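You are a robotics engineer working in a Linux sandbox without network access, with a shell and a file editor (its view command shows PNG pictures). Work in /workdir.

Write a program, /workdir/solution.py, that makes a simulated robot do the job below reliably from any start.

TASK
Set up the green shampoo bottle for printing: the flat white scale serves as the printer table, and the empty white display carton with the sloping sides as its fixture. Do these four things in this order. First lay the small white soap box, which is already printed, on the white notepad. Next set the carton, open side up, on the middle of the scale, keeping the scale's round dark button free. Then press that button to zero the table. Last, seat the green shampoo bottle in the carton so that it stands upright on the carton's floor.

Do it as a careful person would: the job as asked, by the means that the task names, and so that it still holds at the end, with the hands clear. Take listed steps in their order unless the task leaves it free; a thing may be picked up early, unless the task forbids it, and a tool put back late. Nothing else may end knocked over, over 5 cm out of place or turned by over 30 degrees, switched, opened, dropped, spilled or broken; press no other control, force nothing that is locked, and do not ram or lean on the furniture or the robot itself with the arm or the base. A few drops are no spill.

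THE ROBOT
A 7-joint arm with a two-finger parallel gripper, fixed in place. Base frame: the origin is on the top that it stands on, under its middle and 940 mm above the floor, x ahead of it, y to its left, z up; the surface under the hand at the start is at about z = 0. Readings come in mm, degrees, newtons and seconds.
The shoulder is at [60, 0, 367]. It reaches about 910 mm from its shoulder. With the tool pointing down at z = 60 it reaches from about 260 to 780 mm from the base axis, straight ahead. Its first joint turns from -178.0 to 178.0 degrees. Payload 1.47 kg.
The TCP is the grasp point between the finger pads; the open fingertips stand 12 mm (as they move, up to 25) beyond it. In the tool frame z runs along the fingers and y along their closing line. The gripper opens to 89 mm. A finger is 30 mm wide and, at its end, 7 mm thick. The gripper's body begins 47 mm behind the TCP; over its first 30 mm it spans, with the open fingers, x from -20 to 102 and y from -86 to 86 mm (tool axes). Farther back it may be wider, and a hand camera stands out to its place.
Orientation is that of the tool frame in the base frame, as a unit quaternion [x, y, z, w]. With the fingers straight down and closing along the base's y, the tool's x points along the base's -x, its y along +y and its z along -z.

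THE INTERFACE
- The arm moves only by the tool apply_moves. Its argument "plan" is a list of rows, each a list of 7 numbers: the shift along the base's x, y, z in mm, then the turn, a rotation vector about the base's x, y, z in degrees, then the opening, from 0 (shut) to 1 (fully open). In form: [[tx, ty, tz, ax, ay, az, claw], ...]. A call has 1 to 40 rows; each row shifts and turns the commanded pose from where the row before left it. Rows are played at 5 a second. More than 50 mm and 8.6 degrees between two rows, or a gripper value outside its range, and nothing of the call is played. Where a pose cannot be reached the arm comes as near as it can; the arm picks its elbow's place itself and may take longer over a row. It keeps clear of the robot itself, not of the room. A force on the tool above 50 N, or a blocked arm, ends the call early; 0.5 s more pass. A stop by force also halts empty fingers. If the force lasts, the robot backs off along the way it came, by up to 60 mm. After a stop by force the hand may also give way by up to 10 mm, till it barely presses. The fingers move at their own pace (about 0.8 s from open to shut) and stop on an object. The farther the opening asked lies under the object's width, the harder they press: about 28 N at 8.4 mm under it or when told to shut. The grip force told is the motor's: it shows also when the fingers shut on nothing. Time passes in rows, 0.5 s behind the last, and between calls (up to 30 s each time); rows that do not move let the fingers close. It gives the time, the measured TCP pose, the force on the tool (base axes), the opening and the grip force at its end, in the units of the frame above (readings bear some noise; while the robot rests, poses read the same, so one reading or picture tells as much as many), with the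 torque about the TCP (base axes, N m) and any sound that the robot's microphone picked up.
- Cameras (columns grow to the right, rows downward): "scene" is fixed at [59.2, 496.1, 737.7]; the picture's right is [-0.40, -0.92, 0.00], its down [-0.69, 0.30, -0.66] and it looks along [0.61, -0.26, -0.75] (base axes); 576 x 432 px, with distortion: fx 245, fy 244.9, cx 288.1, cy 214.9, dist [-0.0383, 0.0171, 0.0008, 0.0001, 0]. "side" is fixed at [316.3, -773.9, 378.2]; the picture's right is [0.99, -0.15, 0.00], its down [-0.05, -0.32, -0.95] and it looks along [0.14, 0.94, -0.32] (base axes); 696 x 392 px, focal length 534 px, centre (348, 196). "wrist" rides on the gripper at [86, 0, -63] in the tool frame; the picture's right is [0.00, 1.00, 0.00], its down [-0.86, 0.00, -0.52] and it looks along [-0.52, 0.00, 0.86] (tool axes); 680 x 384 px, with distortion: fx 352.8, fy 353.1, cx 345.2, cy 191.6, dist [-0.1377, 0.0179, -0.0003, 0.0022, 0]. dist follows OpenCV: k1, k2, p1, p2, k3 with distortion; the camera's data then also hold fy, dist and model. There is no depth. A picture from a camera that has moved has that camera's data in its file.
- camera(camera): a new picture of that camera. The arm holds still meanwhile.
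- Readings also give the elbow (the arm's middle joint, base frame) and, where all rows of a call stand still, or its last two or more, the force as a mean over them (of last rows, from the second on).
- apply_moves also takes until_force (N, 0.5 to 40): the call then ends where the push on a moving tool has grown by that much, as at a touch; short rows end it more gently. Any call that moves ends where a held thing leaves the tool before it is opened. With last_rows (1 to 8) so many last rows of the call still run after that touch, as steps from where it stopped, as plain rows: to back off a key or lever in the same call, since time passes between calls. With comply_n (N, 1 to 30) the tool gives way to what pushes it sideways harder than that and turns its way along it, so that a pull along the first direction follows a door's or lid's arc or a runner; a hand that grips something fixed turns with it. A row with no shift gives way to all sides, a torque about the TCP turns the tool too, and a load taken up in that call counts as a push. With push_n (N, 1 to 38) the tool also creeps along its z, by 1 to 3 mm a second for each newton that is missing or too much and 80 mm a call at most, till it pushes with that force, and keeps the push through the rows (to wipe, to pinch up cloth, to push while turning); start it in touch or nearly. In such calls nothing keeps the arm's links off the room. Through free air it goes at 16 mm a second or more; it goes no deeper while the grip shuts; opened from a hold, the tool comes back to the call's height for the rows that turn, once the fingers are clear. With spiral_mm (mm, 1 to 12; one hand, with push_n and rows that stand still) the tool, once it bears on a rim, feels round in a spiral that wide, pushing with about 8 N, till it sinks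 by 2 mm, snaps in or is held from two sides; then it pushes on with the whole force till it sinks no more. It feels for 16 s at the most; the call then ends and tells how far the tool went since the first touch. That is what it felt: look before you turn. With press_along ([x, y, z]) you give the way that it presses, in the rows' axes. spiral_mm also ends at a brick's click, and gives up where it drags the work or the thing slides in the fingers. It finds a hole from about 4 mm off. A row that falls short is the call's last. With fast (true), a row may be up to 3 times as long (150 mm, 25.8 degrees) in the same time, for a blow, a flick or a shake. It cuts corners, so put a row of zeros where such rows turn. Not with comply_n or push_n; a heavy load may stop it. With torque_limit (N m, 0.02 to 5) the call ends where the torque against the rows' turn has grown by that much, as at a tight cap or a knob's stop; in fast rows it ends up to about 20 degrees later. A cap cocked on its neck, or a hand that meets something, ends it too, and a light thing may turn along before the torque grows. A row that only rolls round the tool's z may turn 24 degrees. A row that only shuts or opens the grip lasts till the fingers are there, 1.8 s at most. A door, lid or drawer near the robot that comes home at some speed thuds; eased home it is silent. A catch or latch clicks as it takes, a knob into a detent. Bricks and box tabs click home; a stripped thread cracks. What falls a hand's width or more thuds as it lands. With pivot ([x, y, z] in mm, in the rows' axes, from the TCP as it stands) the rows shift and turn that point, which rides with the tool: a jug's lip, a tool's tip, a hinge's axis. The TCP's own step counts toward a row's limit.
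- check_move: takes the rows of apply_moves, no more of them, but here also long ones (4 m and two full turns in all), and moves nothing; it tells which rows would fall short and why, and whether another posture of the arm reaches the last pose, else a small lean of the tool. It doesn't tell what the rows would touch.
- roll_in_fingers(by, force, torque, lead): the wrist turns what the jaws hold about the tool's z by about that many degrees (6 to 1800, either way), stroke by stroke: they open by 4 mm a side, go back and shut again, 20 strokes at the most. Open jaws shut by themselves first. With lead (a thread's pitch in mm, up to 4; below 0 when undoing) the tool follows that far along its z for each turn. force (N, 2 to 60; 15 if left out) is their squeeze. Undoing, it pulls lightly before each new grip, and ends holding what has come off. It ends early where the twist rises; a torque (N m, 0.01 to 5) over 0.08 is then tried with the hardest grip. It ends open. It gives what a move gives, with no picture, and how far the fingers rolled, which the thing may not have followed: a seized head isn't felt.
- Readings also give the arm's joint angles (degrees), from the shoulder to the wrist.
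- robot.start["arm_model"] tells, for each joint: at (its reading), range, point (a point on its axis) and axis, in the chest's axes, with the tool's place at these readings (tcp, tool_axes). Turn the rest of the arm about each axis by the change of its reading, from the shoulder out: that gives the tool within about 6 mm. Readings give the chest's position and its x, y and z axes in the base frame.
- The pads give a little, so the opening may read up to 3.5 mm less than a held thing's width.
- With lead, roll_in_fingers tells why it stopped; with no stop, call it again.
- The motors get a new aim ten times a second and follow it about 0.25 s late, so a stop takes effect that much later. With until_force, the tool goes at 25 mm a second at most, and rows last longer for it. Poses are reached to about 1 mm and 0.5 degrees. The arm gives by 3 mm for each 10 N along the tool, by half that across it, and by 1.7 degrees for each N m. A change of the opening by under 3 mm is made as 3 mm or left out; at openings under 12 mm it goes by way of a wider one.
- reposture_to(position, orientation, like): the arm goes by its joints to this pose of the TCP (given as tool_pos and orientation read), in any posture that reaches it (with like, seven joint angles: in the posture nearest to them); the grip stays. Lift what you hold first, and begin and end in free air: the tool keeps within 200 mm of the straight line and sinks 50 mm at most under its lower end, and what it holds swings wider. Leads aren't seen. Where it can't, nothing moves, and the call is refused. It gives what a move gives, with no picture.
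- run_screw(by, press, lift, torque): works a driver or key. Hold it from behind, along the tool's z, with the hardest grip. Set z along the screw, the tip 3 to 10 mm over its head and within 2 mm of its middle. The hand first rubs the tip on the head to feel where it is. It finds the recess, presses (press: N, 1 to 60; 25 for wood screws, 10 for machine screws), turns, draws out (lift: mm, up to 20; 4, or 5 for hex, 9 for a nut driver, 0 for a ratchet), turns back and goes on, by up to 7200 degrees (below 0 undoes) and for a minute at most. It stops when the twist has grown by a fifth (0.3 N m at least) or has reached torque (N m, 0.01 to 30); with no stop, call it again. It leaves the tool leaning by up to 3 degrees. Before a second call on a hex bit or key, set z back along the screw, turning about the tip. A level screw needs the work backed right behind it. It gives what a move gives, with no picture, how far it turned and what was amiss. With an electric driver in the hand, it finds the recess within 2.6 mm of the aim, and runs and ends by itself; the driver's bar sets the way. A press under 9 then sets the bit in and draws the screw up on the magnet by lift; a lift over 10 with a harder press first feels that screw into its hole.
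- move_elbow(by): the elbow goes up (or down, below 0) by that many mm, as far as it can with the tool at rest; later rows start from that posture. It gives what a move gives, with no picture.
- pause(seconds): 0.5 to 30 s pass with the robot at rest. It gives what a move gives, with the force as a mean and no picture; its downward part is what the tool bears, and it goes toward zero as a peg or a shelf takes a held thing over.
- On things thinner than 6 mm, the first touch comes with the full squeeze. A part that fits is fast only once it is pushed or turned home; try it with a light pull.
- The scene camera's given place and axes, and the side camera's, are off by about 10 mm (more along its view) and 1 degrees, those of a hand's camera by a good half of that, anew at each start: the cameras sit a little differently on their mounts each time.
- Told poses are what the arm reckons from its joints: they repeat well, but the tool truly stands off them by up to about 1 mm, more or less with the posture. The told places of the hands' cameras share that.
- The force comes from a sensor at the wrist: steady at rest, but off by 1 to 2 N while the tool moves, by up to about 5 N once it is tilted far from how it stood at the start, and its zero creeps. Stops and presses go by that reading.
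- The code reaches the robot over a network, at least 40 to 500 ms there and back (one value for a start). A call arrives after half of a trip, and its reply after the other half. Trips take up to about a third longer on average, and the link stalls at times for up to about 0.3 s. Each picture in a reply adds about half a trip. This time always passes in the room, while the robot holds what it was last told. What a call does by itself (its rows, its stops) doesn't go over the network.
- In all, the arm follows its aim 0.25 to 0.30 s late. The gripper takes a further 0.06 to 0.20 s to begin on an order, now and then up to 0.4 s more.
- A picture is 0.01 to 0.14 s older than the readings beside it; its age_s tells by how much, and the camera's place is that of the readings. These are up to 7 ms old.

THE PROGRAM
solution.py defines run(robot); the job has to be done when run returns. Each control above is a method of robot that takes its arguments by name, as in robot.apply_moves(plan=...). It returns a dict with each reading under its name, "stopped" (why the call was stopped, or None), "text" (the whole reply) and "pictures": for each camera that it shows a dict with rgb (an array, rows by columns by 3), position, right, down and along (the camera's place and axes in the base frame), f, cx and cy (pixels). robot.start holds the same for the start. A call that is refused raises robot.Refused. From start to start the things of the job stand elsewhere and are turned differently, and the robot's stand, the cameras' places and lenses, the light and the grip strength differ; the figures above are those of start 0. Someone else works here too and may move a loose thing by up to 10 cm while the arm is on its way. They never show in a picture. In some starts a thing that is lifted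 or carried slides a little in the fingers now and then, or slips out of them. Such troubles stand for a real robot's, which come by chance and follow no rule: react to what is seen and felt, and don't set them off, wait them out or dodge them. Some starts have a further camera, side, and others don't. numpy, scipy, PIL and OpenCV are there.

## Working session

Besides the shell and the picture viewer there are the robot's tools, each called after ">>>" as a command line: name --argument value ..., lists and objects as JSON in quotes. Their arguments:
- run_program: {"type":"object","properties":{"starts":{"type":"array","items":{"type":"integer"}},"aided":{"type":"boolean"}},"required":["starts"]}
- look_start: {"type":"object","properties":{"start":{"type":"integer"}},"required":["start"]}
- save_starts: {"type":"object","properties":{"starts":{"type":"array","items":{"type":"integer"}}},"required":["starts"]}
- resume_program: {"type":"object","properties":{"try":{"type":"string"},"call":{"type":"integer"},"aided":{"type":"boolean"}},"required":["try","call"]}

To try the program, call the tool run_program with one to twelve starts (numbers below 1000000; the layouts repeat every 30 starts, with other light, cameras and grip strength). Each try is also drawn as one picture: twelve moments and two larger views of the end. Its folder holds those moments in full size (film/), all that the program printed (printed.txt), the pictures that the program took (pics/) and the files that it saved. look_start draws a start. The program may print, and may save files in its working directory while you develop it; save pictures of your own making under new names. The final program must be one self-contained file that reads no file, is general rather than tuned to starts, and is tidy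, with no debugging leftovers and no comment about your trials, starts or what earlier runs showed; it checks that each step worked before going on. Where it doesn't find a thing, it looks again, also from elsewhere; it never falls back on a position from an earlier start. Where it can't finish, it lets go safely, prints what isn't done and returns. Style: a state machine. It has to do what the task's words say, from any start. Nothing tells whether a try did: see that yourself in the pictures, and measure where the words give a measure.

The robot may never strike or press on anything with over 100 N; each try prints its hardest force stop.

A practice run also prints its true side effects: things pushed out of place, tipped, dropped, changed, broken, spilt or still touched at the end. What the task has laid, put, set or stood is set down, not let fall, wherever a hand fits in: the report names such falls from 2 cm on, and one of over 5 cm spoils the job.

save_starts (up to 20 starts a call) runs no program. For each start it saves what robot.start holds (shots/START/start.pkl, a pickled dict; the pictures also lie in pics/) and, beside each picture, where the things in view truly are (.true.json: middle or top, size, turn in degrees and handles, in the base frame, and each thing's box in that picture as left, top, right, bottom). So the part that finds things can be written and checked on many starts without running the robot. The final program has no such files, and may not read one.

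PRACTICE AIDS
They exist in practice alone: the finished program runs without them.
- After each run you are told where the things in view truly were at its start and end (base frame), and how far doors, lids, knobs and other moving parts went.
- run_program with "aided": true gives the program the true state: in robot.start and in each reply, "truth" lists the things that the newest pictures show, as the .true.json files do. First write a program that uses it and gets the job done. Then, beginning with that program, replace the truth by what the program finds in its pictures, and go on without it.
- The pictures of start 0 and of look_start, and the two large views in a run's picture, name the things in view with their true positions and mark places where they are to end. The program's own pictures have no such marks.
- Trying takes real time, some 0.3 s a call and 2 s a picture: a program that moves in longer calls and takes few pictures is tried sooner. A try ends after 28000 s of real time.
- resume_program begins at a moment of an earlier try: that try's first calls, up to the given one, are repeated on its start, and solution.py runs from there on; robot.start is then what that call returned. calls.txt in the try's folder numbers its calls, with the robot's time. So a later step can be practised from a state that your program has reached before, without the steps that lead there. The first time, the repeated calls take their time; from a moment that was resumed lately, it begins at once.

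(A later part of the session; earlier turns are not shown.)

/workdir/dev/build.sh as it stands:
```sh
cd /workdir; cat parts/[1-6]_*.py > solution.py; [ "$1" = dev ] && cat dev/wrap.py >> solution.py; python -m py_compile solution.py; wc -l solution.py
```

View /workdir/runs/019_start22/film.png

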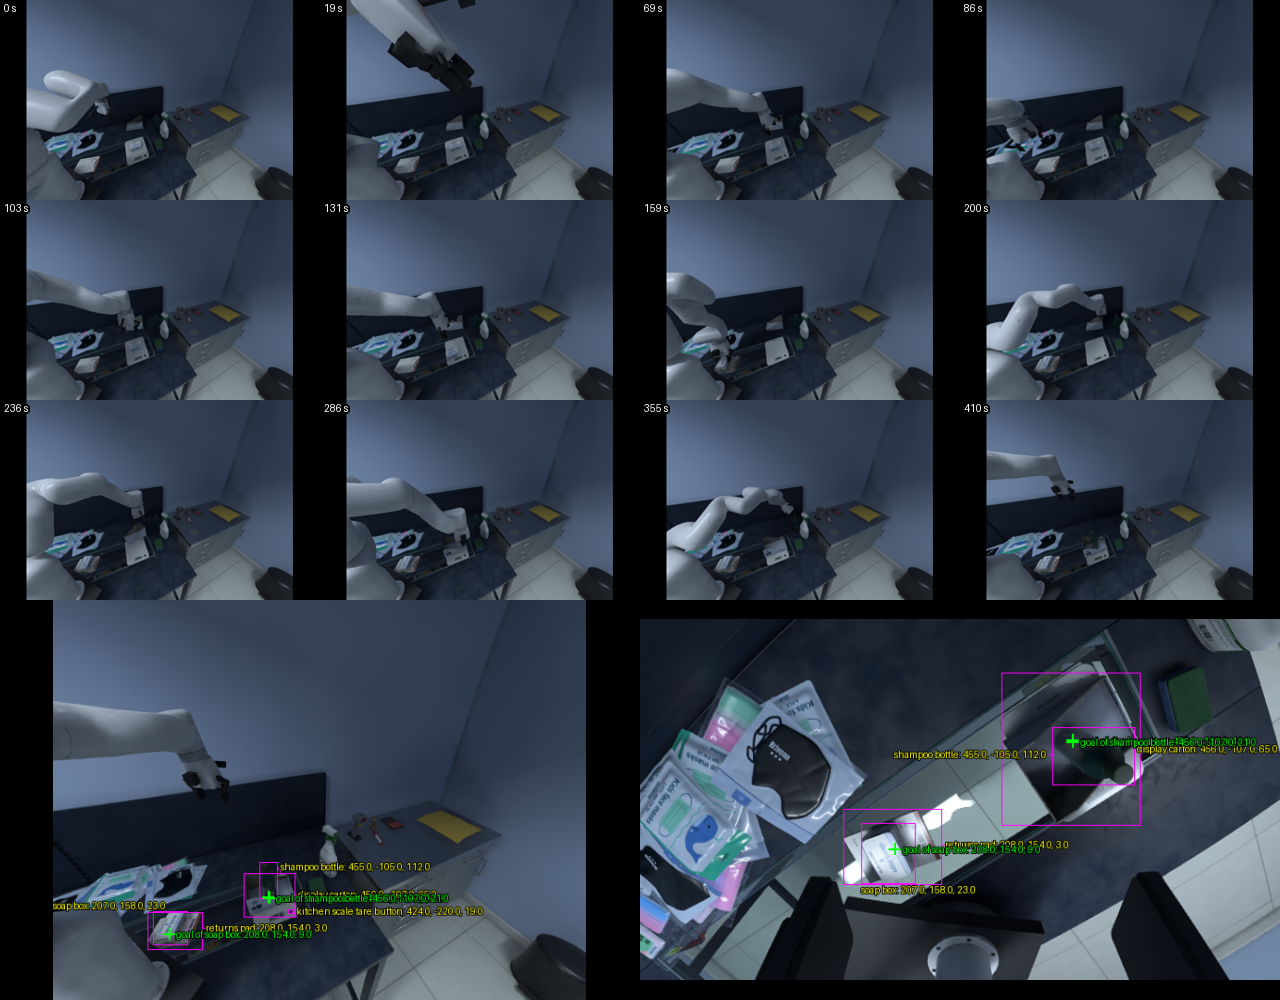

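>>> run_program --starts '[24,25,26]'

```text
start 24: the program ran to its end; ended at 343 s after 165 calls; force stops 0; side effects: none; picture: runs/020_start24/film.png
truly, at the start (base frame, mm): soap box middle [500.0, 148.0, 35.0], turned 0.0 degrees; returns pad middle [253.0, -108.0, 3.0], turned 178.0 degrees; display carton middle [373.0, 361.0, 48.0], turned -79.0 degrees; kitchen scale pan top [500.0, 148.0, 18.0], turned 0.0 degrees; kitchen scale tare button middle [555.0, 44.0, 19.0], slid to -0.0 (shut 0.0, open 2.0); shampoo bottle middle [731.0, 450.0, 91.0], turned 102.0 degrees; display carton top [373.0, 361.0, 3.0], turned -79.0 degrees; kitchen scale middle [500.0, 130.0, 9.0], turned 0.0 degrees; spray bottle trigger middle [796.0, 144.0, 225.0], turned to -0.0 degrees (shut 0.0, open 20.0)
truly, at the end (base frame, mm): soap box middle [253.0, -108.0, 23.0], turned -92.0 degrees; returns pad middle [253.0, -108.0, 3.0], turned 178.0 degrees; display carton middle [496.0, 147.0, 65.0], turned 90.0 degrees; kitchen scale pan top [500.0, 148.0, 18.0], turned 0.0 degrees; kitchen scale tare button middle [555.0, 44.0, 19.0], slid to -0.0 (shut 0.0, open 2.0); shampoo bottle middle [498.0, 147.0, 112.0], turned 42.0 degrees; display carton top [496.0, 147.0, 21.0], turned 90.0 degrees
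truly, parts that move: kitchen scale tare button slides from 0 (shut) to 2 (open) mm: -0 at the start, -0 to 1.6 on the way, -0 at the end; spray bottle trigger turns from 0 (shut) to 20 (open) degrees: -0 at the start, -0 to -0 on the way, -0 at the end
Done.

start 25: the program ran to its end; ended at 282 s after 165 calls; force stops 0; side effects: none; picture: runs/020_start25/film.png
truly, at the start (base frame, mm): soap box middle [450.0, 248.0, 35.0], turned 0.0 degrees; returns pad middle [212.0, 253.0, 3.0], turned -101.0 degrees; display carton middle [441.0, 454.0, 48.0], turned -101.0 degrees; kitchen scale pan top [450.0, 248.0, 18.0], turned 0.0 degrees; kitchen scale tare button middle [505.0, 144.0, 19.0], slid to -0.0 (shut 0.0, open 2.0); shampoo bottle middle [652.0, 502.0, 91.0], turned -158.0 degrees; display carton top [441.0, 454.0, 3.0], turned -101.0 degrees; kitchen scale middle [450.0, 230.0, 9.0], turned 0.0 degrees; spray bottle trigger middle [746.0, 244.0, 225.0], turned to -0.0 degrees (shut 0.0, open 20.0); sponge middle [645.0, 195.0, 16.0]; spray bottle middle [740.0, 280.0, 135.0], turned 100.0 degrees
truly, at the end (base frame, mm): soap box middle [212.0, 253.0, 23.0], turned -11.0 degrees; returns pad middle [212.0, 253.0, 3.0], turned -101.0 degrees; display carton middle [455.0, 248.0, 65.0], turned 90.0 degrees; kitchen scale pan top [450.0, 248.0, 18.0], turned 0.0 degrees; kitchen scale tare button middle [505.0, 144.0, 19.0], slid to -0.0 (shut 0.0, open 2.0); shampoo bottle middle [456.0, 249.0, 112.0], turned -114.0 degrees; display carton top [455.0, 248.0, 21.0], turned 90.0 degrees; spray bottle trigger middle [746.0, 244.0, 225.0], turned to -0.0 degrees (shut 0.0, open 20.0)
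truly, parts that move: kitchen scale tare button slides from 0 (shut) to 2 (open) mm: -0 at the start, -0 to 1.6 on the way, -0 at the end; spray bottle trigger turns from 0 (shut) to 20 (open) degrees: -0 at the start, -0 to -0 on the way, -0 at the end; barcode scanner trigger turns from 0 (shut) to 12 (open) degrees: -0 at the start, -0 to -0 on the way, -0 at the end
Done.

start 26: the program ran to its end; ended at 371 s after 171 calls; force stops 0; side effects: none; picture: runs/020_start26/film.png
truly, at the start (base frame, mm): soap box middle [500.0, 148.0, 35.0], turned 0.0 degrees; returns pad middle [288.0, -92.0, 3.0], turned -13.0 degrees; display carton middle [321.0, 432.0, 48.0], turned 172.0 degrees; kitchen scale pan top [500.0, 148.0, 18.0], turned 0.0 degrees; kitchen scale tare button middle [555.0, 44.0, 19.0], slid to -0.0 (shut 0.0, open 2.0); shampoo bottle middle [603.0, 523.0, 91.0], turned 176.0 degrees; kitchen scale middle [500.0, 130.0, 9.0], turned 0.0 degrees; spray bottle trigger middle [796.0, 144.0, 225.0], turned to -0.0 degrees (shut 0.0, open 20.0); sponge middle [695.0, 95.0, 16.0]; spray bottle middle [790.0, 180.0, 135.0], turned 100.0 degrees
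truly, at the end (base frame, mm): soap box middle [288.0, -92.0, 23.0], turned -103.0 degrees; returns pad middle [288.0, -92.0, 3.0], turned -13.0 degrees; display carton middle [497.0, 149.0, 65.0], turned 90.0 degrees; kitchen scale pan top [500.0, 148.0, 18.0], turned 0.0 degrees; kitchen scale tare button middle [555.0, 44.0, 19.0], slid to -0.0 (shut 0.0, open 2.0); shampoo bottle middle [497.0, 149.0, 112.0], turned -154.0 degrees; display carton top [497.0, 149.0, 21.0], turned 90.0 degrees; spray bottle trigger middle [796.0, 144.0, 225.0], turned to -0.0 degrees (shut 0.0, open 20.0)
truly, parts that move: kitchen scale tare button slides from 0 (shut) to 2 (open) mm: -0 at the start, -0 to 1.6 on the way, -0 at the end; spray bottle trigger turns from 0 (shut) to 20 (open) degrees: -0 at the start, -0 to -0 on the way, -0 at the end
Done.
```

>>> run_program --starts '[27,28,29]'

```text
start 27: the program ran to its end; ended at 267 s after 168 calls; force stops 0; side effects: none; picture: runs/021_start27/film.png
truly, at the start (base frame, mm): soap box middle [148.0, -400.0, 35.0], turned -90.0 degrees; returns pad middle [97.0, -210.0, 3.0], turned -13.0 degrees; display carton middle [481.0, -395.0, 48.0], turned 176.0 degrees; kitchen scale pan top [148.0, -400.0, 18.0], turned -90.0 degrees; kitchen scale tare button middle [44.0, -455.0, 19.0], slid to -0.0 (shut 0.0, open 2.0); shampoo bottle middle [367.0, -634.0, 91.0], turned 48.0 degrees; display carton top [481.0, -395.0, 3.0], turned 176.0 degrees; kitchen scale middle [130.0, -400.0, 9.0], turned -90.0 degrees; spray bottle trigger middle [144.0, -696.0, 225.0], turned to -0.0 degrees (shut 0.0, open 20.0); spray bottle middle [180.0, -690.0, 135.0], turned 10.0 degrees; kids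 mask pack middle [387.0, -28.0, 6.0], turned 76.0 degrees
truly, at the end (base frame, mm): soap box middle [98.0, -210.0, 23.0], turned -102.0 degrees; returns pad middle [97.0, -210.0, 3.0], turned -13.0 degrees; display carton middle [149.0, -399.0, 65.0], turned 1.0 degrees; kitchen scale pan top [148.0, -400.0, 18.0], turned -90.0 degrees; kitchen scale tare button middle [44.0, -455.0, 19.0], slid to -0.0 (shut 0.0, open 2.0); shampoo bottle middle [149.0, -399.0, 112.0], turned 4.0 degrees; display carton top [149.0, -399.0, 21.0], turned 1.0 degrees; spray bottle trigger middle [144.0, -696.0, 225.0], turned to -0.0 degrees (shut 0.0, open 20.0)
truly, parts that move: kitchen scale tare button slides from 0 (shut) to 2 (open) mm: -0 at the start, -0 to 1.6 on the way, -0 at the end; spray bottle trigger turns from 0 (shut) to 20 (open) degrees: -0 at the start, -0 to -0 on the way, -0 at the end; barcode scanner trigger turns from 0 (shut) to 12 (open) degrees: -0 at the start, -0 to -0 on the way, -0 at the end
Done.

start 28: the program ran to its end; ended at 344 s after 169 calls; force stops 0; side effects: none; picture: runs/021_start28/film.png
truly, at the start (base frame, mm): soap box middle [529.0, -178.0, 35.0], turned -45.0 degrees; returns pad middle [218.0, 134.0, 3.0], turned 30.0 degrees; display carton middle [758.0, 25.0, 48.0], turned -129.0 degrees; kitchen scale pan top [529.0, -178.0, 18.0], turned -45.0 degrees; kitchen scale tare button middle [494.0, -291.0, 19.0], slid to -0.0 (shut 0.0, open 2.0); shampoo bottle middle [769.0, -206.0, 91.0], turned -12.0 degrees; display carton top [758.0, 25.0, 3.0], turned -129.0 degrees; kitchen scale middle [516.0, -191.0, 9.0], turned -45.0 degrees; spray bottle trigger middle [736.0,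 -391.0, 225.0], turned to -0.0 degrees (shut 0.0, open 20.0); sponge middle [629.0, -354.0, 16.0]; spray bottle middle [757.0, -361.0, 135.0], turned 55.0 degrees
truly, at the end (base frame, mm): soap box middle [219.0, 136.0, 23.0], turned 30.0 degrees; returns pad middle [218.0, 134.0, 3.0], turned 30.0 degrees; display carton middle [529.0, -178.0, 65.0], turned 45.0 degrees; kitchen scale pan top [529.0, -178.0, 18.0], turned -45.0 degrees; kitchen scale tare button middle [494.0, -291.0, 19.0], slid to -0.0 (shut 0.0, open 2.0); shampoo bottle middle [527.0, -178.0, 112.0], turned -56.0 degrees; display carton top [529.0, -178.0, 21.0], turned 45.0 degrees
truly, parts that move: kitchen scale tare button slides from 0 (shut) to 2 (open) mm: -0 at the start, -0 to 1.6 on the way, -0 at the end; spray bottle trigger turns from 0 (shut) to 20 (open) degrees: -0 at the start, -0 to -0 on the way, -0 at the end
Done.

start 29: the program ran to its end; ended at 358 s after 223 calls; force stops 0; side effects: none; picture: runs/021_start29/film.png
truly, at the start (base frame, mm): soap box middle [450.0, 248.0, 35.0], turned 0.0 degrees; returns pad middle [211.0, 267.0, 3.0], turned 110.0 degrees; display carton middle [418.0, 564.0, 48.0], turned 74.0 degrees; kitchen scale pan top [450.0, 248.0, 18.0], turned 0.0 degrees; kitchen scale tare button middle [505.0, 144.0, 19.0], slid to -0.0 (shut 0.0, open 2.0); shampoo bottle middle [632.0, 489.0, 91.0], turned 41.0 degrees; display carton top [418.0, 564.0, 3.0], turned 74.0 degrees; kitchen scale middle [450.0, 230.0, 9.0], turned 0.0 degrees; spray bottle trigger middle [746.0, 244.0, 225.0], turned to -0.0 degrees (shut 0.0, open 20.0); sponge middle [645.0, 195.0, 16.0]; spray bottle middle [740.0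, 280.0, 135.0], turned 100.0 degrees
truly, at the end (base frame, mm): soap box middle [210.0, 266.0, 23.0], turned 19.0 degrees; returns pad middle [211.0, 267.0, 3.0], turned 110.0 degrees; display carton middle [451.0, 248.0, 65.0], turned 90.0 degrees; kitchen scale pan top [450.0, 248.0, 18.0], turned 0.0 degrees; kitchen scale tare button middle [505.0, 144.0, 19.0], slid to -0.0 (shut 0.0, open 2.0); shampoo bottle middle [452.0, 247.0, 112.0], turned -34.0 degrees; display carton top [451.0, 248.0, 21.0], turned 90.0 degrees
truly, parts that move: kitchen scale tare button slides from 0 (shut) to 2 (open) mm: -0 at the start, -0 to 1.7 on the way, -0 at the end; spray bottle trigger turns from 0 (shut) to 20 (open) degrees: -0 at the start, -0 to -0 on the way, -0 at the end
Done.
```

```bash
cd /workdir && cmp solution.py runs/021_start29/solution.py && cmp solution.py runs/019_start20/solution.py && echo same; python - <<'P'
import cv2,glob,numpy as np
ims=[]
for d in sorted(glob.glob('runs/019_*')+glob.glob('runs/020_*')+glob.glob('runs/021_*')):
    f=sorted(glob.glob(d+'/pics/*_wrist.png'))[-1]; im=cv2.imread(f)
    im=np.clip(255*(im/255*1.3)**.75,0,255).astype(np.uint8); im=cv2.resize(im,(480,271),interpolation=cv2.INTER_AREA)
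    cv2.putText(im,d[-7:],(5,20),0,.6,(0,255,255),2); ims.append(im)
ims+=[ims[0]*0]*2
cv2.imwrite('dev/m1.png',np.vstack([np.hstack(ims[i:i+3]) for i in range(0,12,3)]))
for run in ('019_start20','019_start22'):
    fs=sorted(glob.glob(f'runs/{run}/pics/*_wrist.png'))[13:]; ims=[]
    for f in fs:
        im=cv2.imread(f); im=np.clip(255*(im/255*1.3)**.75,0,255).astype(np.uint8); im=cv2.resize(im,(200,113),interpolation=cv2.INTER_AREA)
        cv2.putText(im,f.split('/')[-1][:3],(3,14),0,.45,(0,255,255),1); ims.append(im)
    while len(ims)%8: ims.append(ims[0]*0)
    cv2.imwrite(f'dev/{run}.png',np.vstack([np.hstack(ims[i:i+8]) for i in range(0,len(ims),8)]))
P
```

```text
same
```

View /workdir/dev/m1.png

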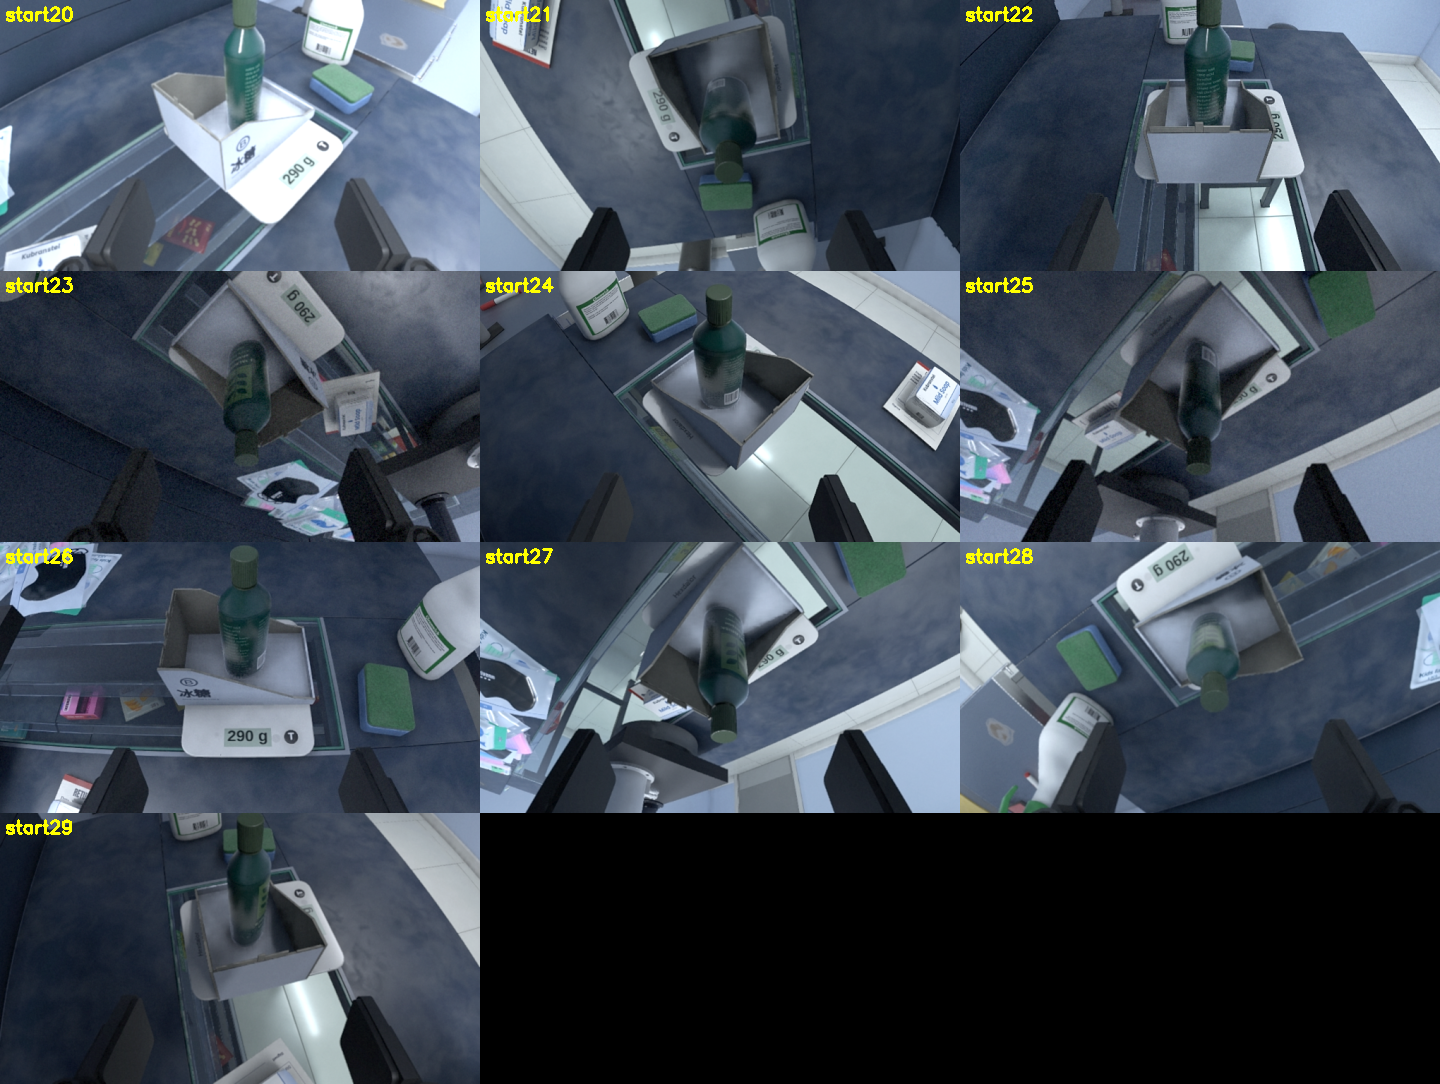

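View /workdir/dev/019_start20.png

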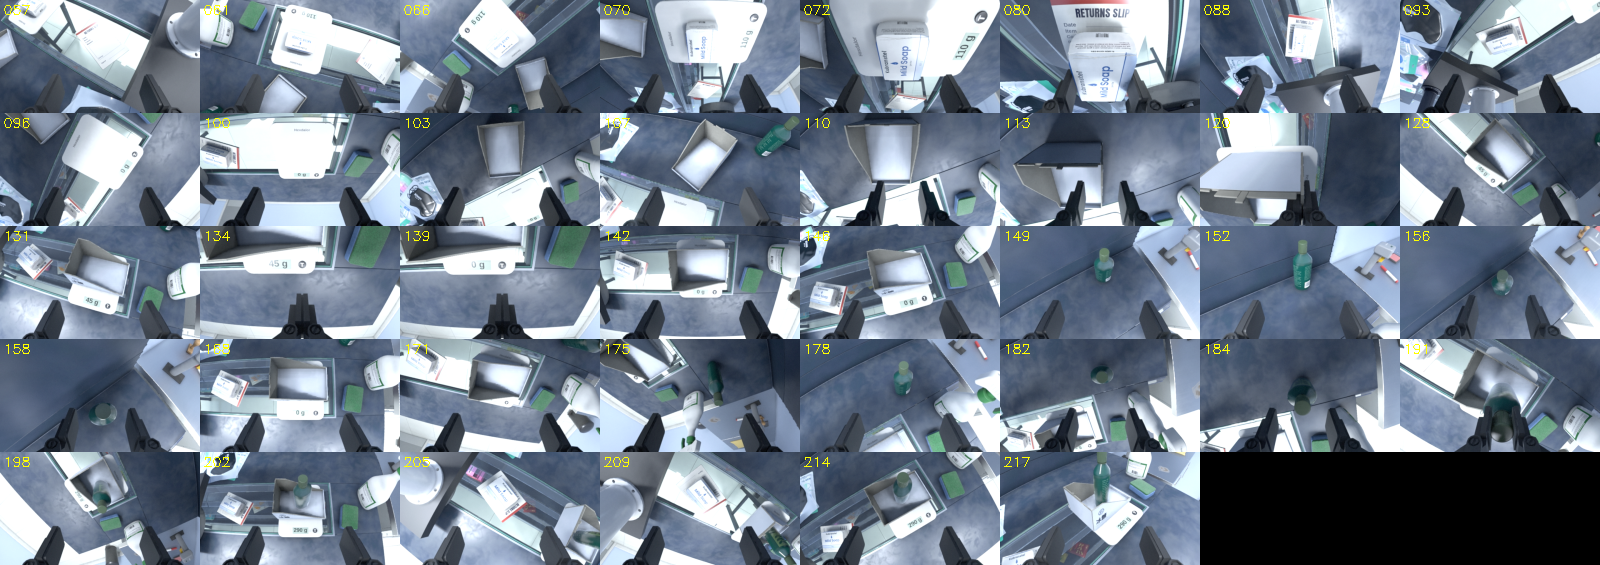

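View /workdir/dev/019_start22.png

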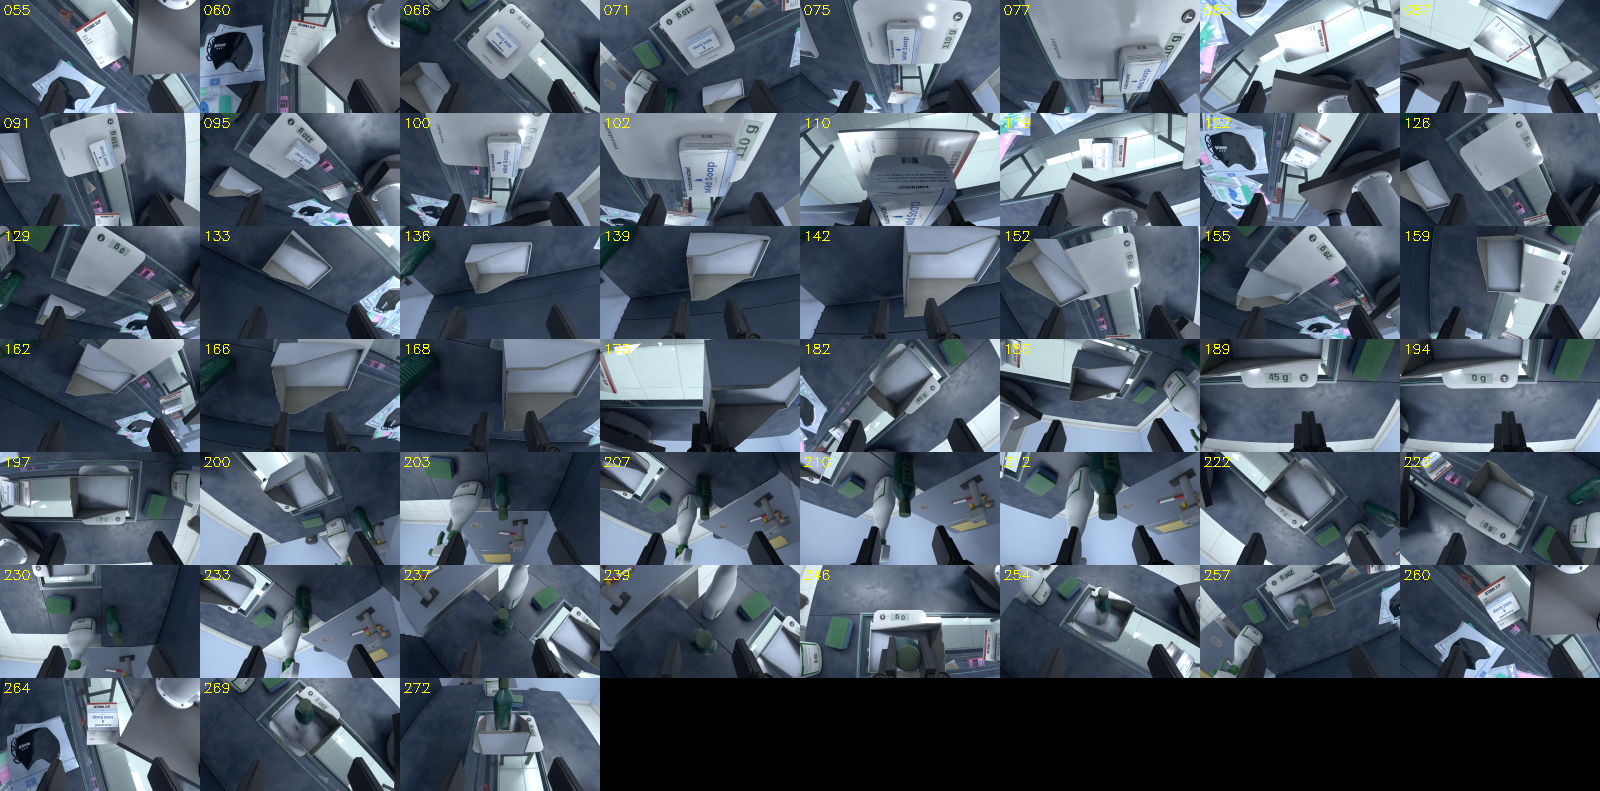

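```bash
cd /workdir && cp solution.py dev/solution_final_019.py && cp -r parts dev/parts_final && python -c "
import random
r=random.SystemRandom(); s=[r.randrange(100,1000000) for _ in range(8)]; print(s,[x%30 for x in s])"
```

```text
[622031, 862732, 931788, 647121, 542676, 929415, 562441, 486257] [11, 22, 18, 21, 6, 15, 1, 17]
```

>>> run_program --starts '[622031,862732,931788,647121]'

```text
start 622031: the program ran to its end; ended at 286 s after 169 calls; force stops 0; side effects: none; picture: runs/022_start622031/film.png
truly, at the start (base frame, mm): soap box middle [500.0, 148.0, 35.0], turned 0.0 degrees; returns pad middle [299.0, -85.0, 3.0], turned -61.0 degrees; display carton middle [398.0, 409.0, 48.0], turned 71.0 degrees; kitchen scale pan top [500.0, 148.0, 18.0], turned 0.0 degrees; kitchen scale tare button middle [555.0, 44.0, 19.0], slid to -0.0 (shut 0.0, open 2.0); shampoo bottle middle [736.0, 420.0, 91.0], turned -119.0 degrees; display carton top [398.0, 409.0, 3.0], turned 71.0 degrees; kids mask pack middle [128.0, 387.0, 6.0], turned 166.0 degrees; black cloth mask pack middle [92.0, 366.0, 27.0], turned 99.0 degrees; pink and green mask pack middle [95.0, 410.0, 22.0], turned -164.0 degrees; kitchen scale middle [500.0, 130.0, 9.0], turned 0.0 degrees
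truly, at the end (base frame, mm): soap box middle [299.0, -85.0, 23.0], turned 29.0 degrees; returns pad middle [299.0, -85.0, 3.0], turned -61.0 degrees; display carton middle [499.0, 150.0, 65.0], turned 90.0 degrees; kitchen scale pan top [500.0, 148.0, 18.0], turned 0.0 degrees; kitchen scale tare button middle [555.0, 44.0, 19.0], slid to -0.0 (shut 0.0, open 2.0); shampoo bottle middle [500.0, 150.0, 112.0], turned 166.0 degrees; display carton top [499.0, 150.0, 21.0], turned 90.0 degrees; spray bottle trigger middle [796.0, 144.0, 225.0], turned to -0.0 degrees (shut 0.0, open 20.0)
truly, parts that move: kitchen scale tare button slides from 0 (shut) to 2 (open) mm: -0 at the start, -0 to 1.6 on the way, -0 at the end; spray bottle trigger turns from 0 (shut) to 20 (open) degrees: -0 at the start, -0 to -0 on the way, -0 at the end
Done.

start 862732: the program ran to its end; ended at 373 s after 173 calls; force stops 0; side effects: none; picture: runs/022_start862732/film.png
truly, at the start (base frame, mm): soap box middle [458.0, -107.0, 35.0], turned -45.0 degrees; returns pad middle [208.0, 154.0, 3.0], turned -148.0 degrees; display carton middle [690.0, 67.0, 48.0], turned -147.0 degrees; kitchen scale pan top [458.0, -107.0, 18.0], turned -45.0 degrees; kitchen scale tare button middle [424.0, -220.0, 19.0], slid to -0.0 (shut 0.0, open 2.0); shampoo bottle middle [754.0, -175.0, 91.0], turned 143.0 degrees; display carton top [690.0, 67.0, 3.0], turned -147.0 degrees; kitchen scale middle [446.0, -120.0, 9.0], turned -45.0 degrees; spray bottle trigger middle [665.0, -320.0, 225.0], turned to -0.0 degrees (shut 0.0, open 20.0); sponge middle [559.0, -283.0, 16.0]; spray bottle middle [686.0, -290.0, 135.0], turned 55.0 degrees; black cloth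 mask pack middle [323.0, 335.0, 27.0], turned 54.0 degrees
truly, at the end (base frame, mm): soap box middle [211.0, 154.0, 23.0], turned 34.0 degrees; returns pad middle [208.0, 154.0, 3.0], turned -148.0 degrees; display carton middle [458.0, -109.0, 65.0], turned 45.0 degrees; kitchen scale pan top [458.0, -107.0, 18.0], turned -45.0 degrees; kitchen scale tare button middle [424.0, -220.0, 19.0], slid to -0.0 (shut 0.0, open 2.0); shampoo bottle middle [461.0, -111.0, 112.0], turned 98.0 degrees; display carton top [458.0, -109.0, 21.0], turned 45.0 degrees
truly, parts that move: kitchen scale tare button slides from 0 (shut) to 2 (open) mm: -0 at the start, -0 to 1.6 on the way, -0 at the end; spray bottle trigger turns from 0 (shut) to 20 (open) degrees: -0 at the start, -0 to -0 on the way, -0 at the end; barcode scanner trigger turns from 0 (shut) to 12 (open) degrees: -0 at the start, -0 to -0 on the way, -0 at the end
Done.

start 931788: the program ran to its end; ended at 357 s after 211 calls; force stops 0; side effects: none; picture: runs/022_start931788/film.png
truly, at the start (base frame, mm): soap box middle [500.0, 198.0, 35.0], turned 0.0 degrees; returns pad middle [211.0, 165.0, 3.0], turned -18.0 degrees; display carton middle [502.0, 449.0, 48.0], turned 112.0 degrees; kitchen scale pan top [500.0, 198.0, 18.0], turned 0.0 degrees; kitchen scale tare button middle [555.0, 94.0, 19.0], slid to -0.0 (shut 0.0, open 2.0); shampoo bottle middle [683.0, 422.0, 91.0], turned -39.0 degrees; display carton top [502.0, 449.0, 3.0], turned 112.0 degrees; kitchen scale middle [500.0, 180.0, 9.0], turned 0.0 degrees; sponge middle [695.0, 145.0, 16.0]; spray bottle trigger middle [796.0, 194.0, 225.0], turned to -0.0 degrees (shut 0.0, open 20.0)
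truly, at the end (base frame, mm): soap box middle [212.0, 166.0, 23.0], turned -18.0 degrees; returns pad middle [211.0, 165.0, 3.0], turned -18.0 degrees; display carton middle [500.0, 200.0, 65.0], turned 90.0 degrees; kitchen scale pan top [500.0, 198.0, 18.0], turned 0.0 degrees; kitchen scale tare button middle [555.0, 94.0, 19.0], slid to -0.0 (shut 0.0, open 2.0); shampoo bottle middle [502.0, 202.0, 112.0], turned 3.0 degrees; display carton top [500.0, 200.0, 21.0], turned 90.0 degrees
truly, parts that move: kitchen scale tare button slides from 0 (shut) to 2 (open) mm: -0 at the start, -0 to 1.6 on the way, -0 at the end; spray bottle trigger turns from 0 (shut) to 20 (open) degrees: -0 at the start, -0 to -0 on the way, -0 at the end
CARRY: stopped in row 5: the held thing left the tool; the commanded pose is now the measured one
CARRY: stopped in row 5: the held thing left the tool; the commanded pose is now the measured one
Done.

start 647121: the program ran to its end; ended at 319 s after 169 calls; force stops 0; side effects: none; picture: runs/022_start647121/film.png
truly, at the start (base frame, mm): soap box middle [494.0, -143.0, 35.0], turned -45.0 degrees; returns pad middle [178.0, -183.0, 3.0], turned -176.0 degrees; display carton middle [640.0, 18.0, 48.0], turned -126.0 degrees; kitchen scale pan top [494.0, -143.0, 18.0], turned -45.0 degrees; kitchen scale tare button middle [459.0, -255.0, 19.0], slid to -0.0 (shut 0.0, open 2.0); shampoo bottle middle [825.0, -143.0, 91.0], turned -23.0 degrees; spray bottle trigger middle [700.0, -355.0, 225.0], turned to -0.0 degrees (shut 0.0, open 20.0); kitchen scale middle [481.0, -155.0, 9.0], turned -45.0 degrees; sponge middle [594.0, -318.0, 16.0]; spray bottle middle [721.0, -325.0, 135.0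], turned 55.0 degrees
truly, at the end (base frame, mm): soap box middle [178.0, -180.0, 23.0], turned -86.0 degrees; returns pad middle [178.0, -183.0, 3.0], turned -176.0 degrees; display carton middle [494.0, -143.0, 65.0], turned 45.0 degrees; kitchen scale pan top [494.0, -143.0, 18.0], turned -45.0 degrees; kitchen scale tare button middle [459.0, -255.0, 19.0], slid to -0.0 (shut 0.0, open 2.0); shampoo bottle middle [495.0, -143.0, 112.0], turned 21.0 degrees; display carton top [494.0, -143.0, 21.0], turned 45.0 degrees
truly, parts that move: kitchen scale tare button slides from 0 (shut) to 2 (open) mm: -0 at the start, -0 to 1.6 on the way, -0 at the end; spray bottle trigger turns from 0 (shut) to 20 (open) degrees: -0 at the start, -0 to -0 on the way, -0 at the end; barcode scanner trigger turns from 0 (shut) to 12 (open) degrees: -0 at the start, -0 to -0 on the way, -0 at the end
Done.
```

>>> run_program --starts '[542676,929415,562441,486257]'

```text
start 542676: the program ran to its end; ended at 287 s after 165 calls; force stops 0; side effects: none; picture: runs/023_start542676/film.png
truly, at the start (base frame, mm): soap box middle [317.0, 34.0, 35.0], turned -45.0 degrees; returns pad middle [66.0, 289.0, 3.0], turned 64.0 degrees; display carton middle [467.0, 216.0, 48.0], turned 84.0 degrees; kitchen scale pan top [317.0, 34.0, 18.0], turned -45.0 degrees; kitchen scale tare button middle [282.0, -78.0, 19.0], slid to -0.0 (shut 0.0, open 2.0); shampoo bottle middle [741.0, 135.0, 91.0], turned 130.0 degrees; black cloth mask pack middle [182.0, 476.0, 27.0], turned 54.0 degrees; kids mask pack middle [223.0, 466.0, 6.0], turned 121.0 degrees; pink and green mask pack middle [216.0, 506.0, 22.0], turned 151.0 degrees; kids mask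 pack middle [127.0, 625.0, 45.0], turned 71.0 degrees; kids mask pack middle [80.0, 644.0, 67.0], turned 142.0 degrees; black cloth mask pack middle [83.0, 629.0, 31.0], turned 103.0 degrees; kids mask pack middle [93.0, 667.0, 57.0], turned 134.0 degrees; kids mask pack middle [121.0, 671.0, 21.0], turned 55.0 degrees; purple and pink mask pack middle [-63.0, 649.0, 23.0], turned 68.0 degrees
truly, at the end (base frame, mm): soap box middle [67.0, 288.0, 23.0], turned 64.0 degrees; returns pad middle [66.0, 289.0, 3.0], turned 64.0 degrees; display carton middle [315.0, 35.0, 65.0], turned 45.0 degrees; kitchen scale pan top [317.0, 34.0, 18.0], turned -45.0 degrees; kitchen scale tare button middle [282.0, -78.0, 19.0], slid to -0.0 (shut 0.0, open 2.0); shampoo bottle middle [316.0, 38.0, 112.0], turned -170.0 degrees; display carton top [315.0, 35.0, 21.0], turned 45.0 degrees
truly, parts that move: kitchen scale tare button slides from 0 (shut) to 2 (open) mm: -0 at the start, -0 to 1.9 on the way, -0 at the end; spray bottle trigger turns from 0 (shut) to 20 (open) degrees: -0 at the start, -0 to -0 on the way, -0 at the end; barcode scanner trigger turns from 0 (shut) to 12 (open) degrees: -0 at the start, -0 to -0 on the way, -0 at the end
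Done.

start 929415: the program ran to its end; ended at 367 s after 197 calls; force stops 0; side effects: none; picture: runs/023_start929415/film.png
truly, at the start (base frame, mm): soap box middle [248.0, -200.0, 35.0], turned -90.0 degrees; returns pad middle [199.0, 122.0, 3.0], turned 69.0 degrees; display carton middle [490.0, -273.0, 48.0], turned -26.0 degrees; kitchen scale pan top [248.0, -200.0, 18.0], turned -90.0 degrees; shampoo bottle middle [546.0, -517.0, 91.0], turned 85.0 degrees; display carton top [490.0, -273.0, 3.0], turned -26.0 degrees; kitchen scale middle [230.0, -200.0, 9.0], turned -90.0 degrees; kids mask pack middle [487.0, 172.0, 6.0], turned 76.0 degrees; spray bottle trigger middle [244.0, -496.0, 225.0], turned to -0.0 degrees (shut 0.0, open 20.0); spray bottle middle [280.0, -490.0, 135.0], turned 10.0 degrees; black cloth mask pack middle [466.0, 208.0, 27.0], turned 9.0 degrees; pink and green mask pack middle [510.0, 205.0, 22.0], turned 106.0 degrees
truly, at the end (base frame, mm): soap box middle [196.0, 121.0, 23.0], turned -6.0 degrees; returns pad middle [199.0, 122.0, 3.0], turned 69.0 degrees; display carton middle [248.0, -200.0, 65.0], turned 0.0 degrees; kitchen scale pan top [248.0, -200.0, 18.0], turned -90.0 degrees; shampoo bottle middle [247.0, -203.0, 112.0], turned -5.0 degrees; display carton top [248.0, -200.0, 21.0], turned 0.0 degrees
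truly, parts that move: spray bottle trigger turns from 0 (shut) to 20 (open) degrees: -0 at the start, -0 to -0 on the way, -0 at the end; kitchen scale tare button slides from 0 (shut) to 2 (open) mm: -0 at the start, -0 to 1.8 on the way, -0 at the end; barcode scanner trigger turns from 0 (shut) to 12 (open) degrees: -0 at the start, -0 to -0 on the way, -0 at the end
APPROACH: the soap box has been moved
Done.

start 562441: the program ran to its end; ended at 290 s after 165 calls; force stops 0; side effects: none; picture: runs/023_start562441/film.png
truly, at the start (base frame, mm): soap box middle [494.0, -143.0, 35.0], turned -45.0 degrees; returns pad middle [240.0, 27.0, 3.0], turned -152.0 degrees; display carton middle [664.0, 50.0, 48.0], turned 133.0 degrees; kitchen scale pan top [494.0, -143.0, 18.0], turned -45.0 degrees; kitchen scale tare button middle [459.0, -255.0, 19.0], slid to -0.0 (shut 0.0, open 2.0); shampoo bottle middle [842.0, -33.0, 91.0], turned -22.0 degrees; display carton top [664.0, 50.0, 3.0], turned 133.0 degrees; kitchen scale middle [481.0, -155.0, 9.0], turned -45.0 degrees; spray bottle trigger middle [700.0, -355.0, 225.0], turned to -0.0 degrees (shut 0.0, open 20.0); sponge middle [594.0, -318.0, 16.0]; spray bottle middle [721.0, -325.0, 135.0], turned 55.0 degrees
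truly, at the end (base frame, mm): soap box middle [239.0, 29.0, 23.0], turned -62.0 degrees; returns pad middle [240.0, 27.0, 3.0], turned -152.0 degrees; display carton middle [493.0, -143.0, 65.0], turned 45.0 degrees; kitchen scale pan top [494.0, -143.0, 18.0], turned -45.0 degrees; kitchen scale tare button middle [459.0, -255.0, 19.0], slid to -0.0 (shut 0.0, open 2.0); shampoo bottle middle [494.0, -145.0, 112.0], turned -82.0 degrees; display carton top [493.0, -143.0, 21.0], turned 45.0 degrees; spray bottle trigger middle [700.0, -355.0, 225.0], turned to -0.0 degrees (shut 0.0, open 20.0)
truly, parts that move: kitchen scale tare button slides from 0 (shut) to 2 (open) mm: -0 at the start, -0 to 1.6 on the way, -0 at the end; spray bottle trigger turns from 0 (shut) to 20 (open) degrees: -0 at the start, -0 to -0 on the way, -0 at the end
Done.

start 486257: the program ran to its end; ended at 79 s after 37 calls; force stops 0; side effects: none; picture: runs/023_start486257/film.png
truly, at the start (base frame, mm): soap box middle [529.0, -390.0, 35.0], turned -45.0 degrees; returns pad middle [141.0, -341.0, 3.0], turned 147.0 degrees; display carton middle [604.0, -103.0, 48.0], turned -157.0 degrees; kitchen scale pan top [529.0, -390.0, 18.0], turned -45.0 degrees; kitchen scale tare button middle [494.0, -503.0, 19.0], slid to -0.0 (shut 0.0, open 2.0); shampoo bottle middle [670.0, -301.0, 91.0], turned -139.0 degrees; display carton top [604.0, -103.0, 3.0], turned -157.0 degrees; black cloth mask pack middle [394.0, 52.0, 27.0], turned 54.0 degrees; pink and green mask pack middle [428.0, 82.0, 22.0], turned 151.0 degrees; kids mask pack middle [435.0, 42.0, 6.0], turned 121.0 degrees; kids mask pack middle [339.0, 201.0, 45.0], turned 71.0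 degrees; kids mask pack middle [292.0, 220.0, 67.0], turned 142.0 degrees; kids mask pack middle [306.0, 243.0, 57.0], turned 134.0 degrees; black cloth mask pack middle [295.0, 205.0, 31.0], turned 103.0 degrees; kids mask pack middle [333.0, 247.0, 21.0], turned 55.0 degrees; kids mask pack middle [241.0, 298.0, 35.0], turned 173.0 degrees
truly, at the end (base frame, mm): soap box middle [529.0, -390.0, 35.0], turned -45.0 degrees; returns pad middle [141.0, -341.0, 3.0], turned 147.0 degrees; display carton middle [604.0, -103.0, 48.0], turned -157.0 degrees; kitchen scale pan top [529.0, -390.0, 18.0], turned -45.0 degrees; kitchen scale tare button middle [494.0, -503.0, 19.0], slid to -0.0 (shut 0.0, open 2.0); shampoo bottle middle [670.0, -301.0, 91.0], turned -139.0 degrees; display carton top [604.0, -103.0, 3.0], turned -157.0 degrees; black cloth mask pack middle [137.0, 324.0, 32.0], turned -136.0 degrees; white mask pack middle [171.0, 405.0, 13.0], turned -122.0 degrees
truly, parts that move: kitchen scale tare button slides from 0 (shut) to 2 (open) mm: -0 at the start, -0 to -0 on the way, -0 at the end
SURVEY: no place from which to see the scale
PLAN: no place from which to see the notepad
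PLAN: no place from which to see the notepad
PLAN: no place from which to see the notepad
PLAN: no place from which to see the notepad
PLAN: no place from which to see the notepad
PLAN: no place from which to see the notepad
PLAN: no place from which to see the notepad
PLAN: no place from which to see the notepad
PLAN: no place from which to see the notepad
Not done: lay the soap box on the notepad; set the carton on the middle of the scale; press the scale's button; seat the shampoo bottle in the carton.
```

View /workdir/runs/023_start486257/film.png

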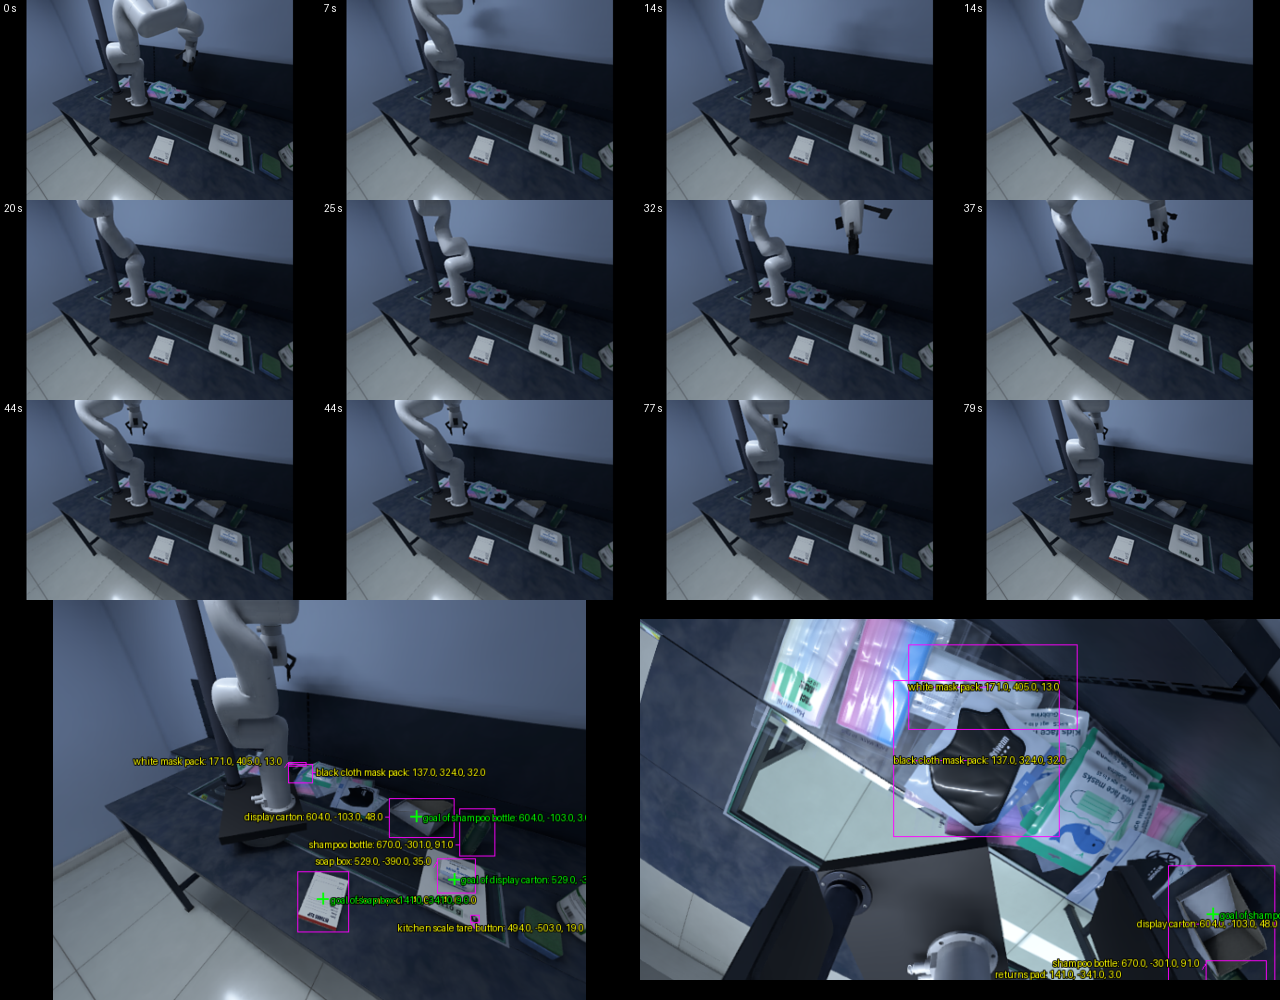

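```bash
cd /workdir && cat runs/023_start486257/calls.txt | tr '\n' ';' | cut -c1-1200; ls runs/023_start486257/pics | tr '\n' ' '; cat $(ls runs/023_start486257/pics/*wrist.json | tail -1) | head -c 700; bash dev/build.sh dev
```

```text
1 2.2 s apply_moves;2 2.7 s check_move;3 7.4 s apply_moves;4 7.7 s camera;5 8.4 s check_move;6 10.9 s apply_moves;7 11.2 s camera;8 12.0 s check_move;9 14.4 s apply_moves;10 16.2 s reposture_to;11 16.5 s camera;12 17.3 s check_move;13 19.8 s apply_moves;14 20.1 s camera;15 20.8 s check_move;16 23.2 s apply_moves;17 25.0 s reposture_to;18 25.3 s camera;19 26.1 s check_move;20 28.3 s apply_moves;21 28.7 s camera;22 29.4 s check_move;23 31.8 s apply_moves;24 32.2 s camera;25 32.8 s check_move;26 35.3 s apply_moves;27 37.1 s reposture_to;28 37.4 s camera;29 38.1 s check_move;30 40.6 s apply_moves;31 41.1 s camera;32 41.8 s check_move;33 44.2 s apply_moves;34 46.1 s reposture_to;35 46.4 s camera;36 76.9 s check_move;37 78.3 s apply_moves;
000_scene.json 000_scene.png 000_side.json 000_side.png 000_wrist.json 000_wrist.png 005_wrist.json 005_wrist.png 008_wrist.json 008_wrist.png 013_wrist.json 013_wrist.png 017_wrist.json 017_wrist.png 022_wrist.json 022_wrist.png 025_wrist.json 025_wrist.png 029_wrist.json 029_wrist.png 034_wrist.json 034_wrist.png 037_wrist.json 037_wrist.png 042_wrist.json 042_wrist.png {"position": [138.6, 453.5, 588.4], "right": [0.9847, -0.1743, 0.0017], "down": [-0.1708, -0.9628, 0.2095], "along": [-0.0348, -0.2067, -0.9778], "f": 352.8, "cx": 345.2, "cy": 191.6, "fy": 353.1, "dist": [-0.1377, 0.0179, -0.0003, 0.0022, 0], "model": "radial", "age_s": 0.022}1795 solution.py
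```

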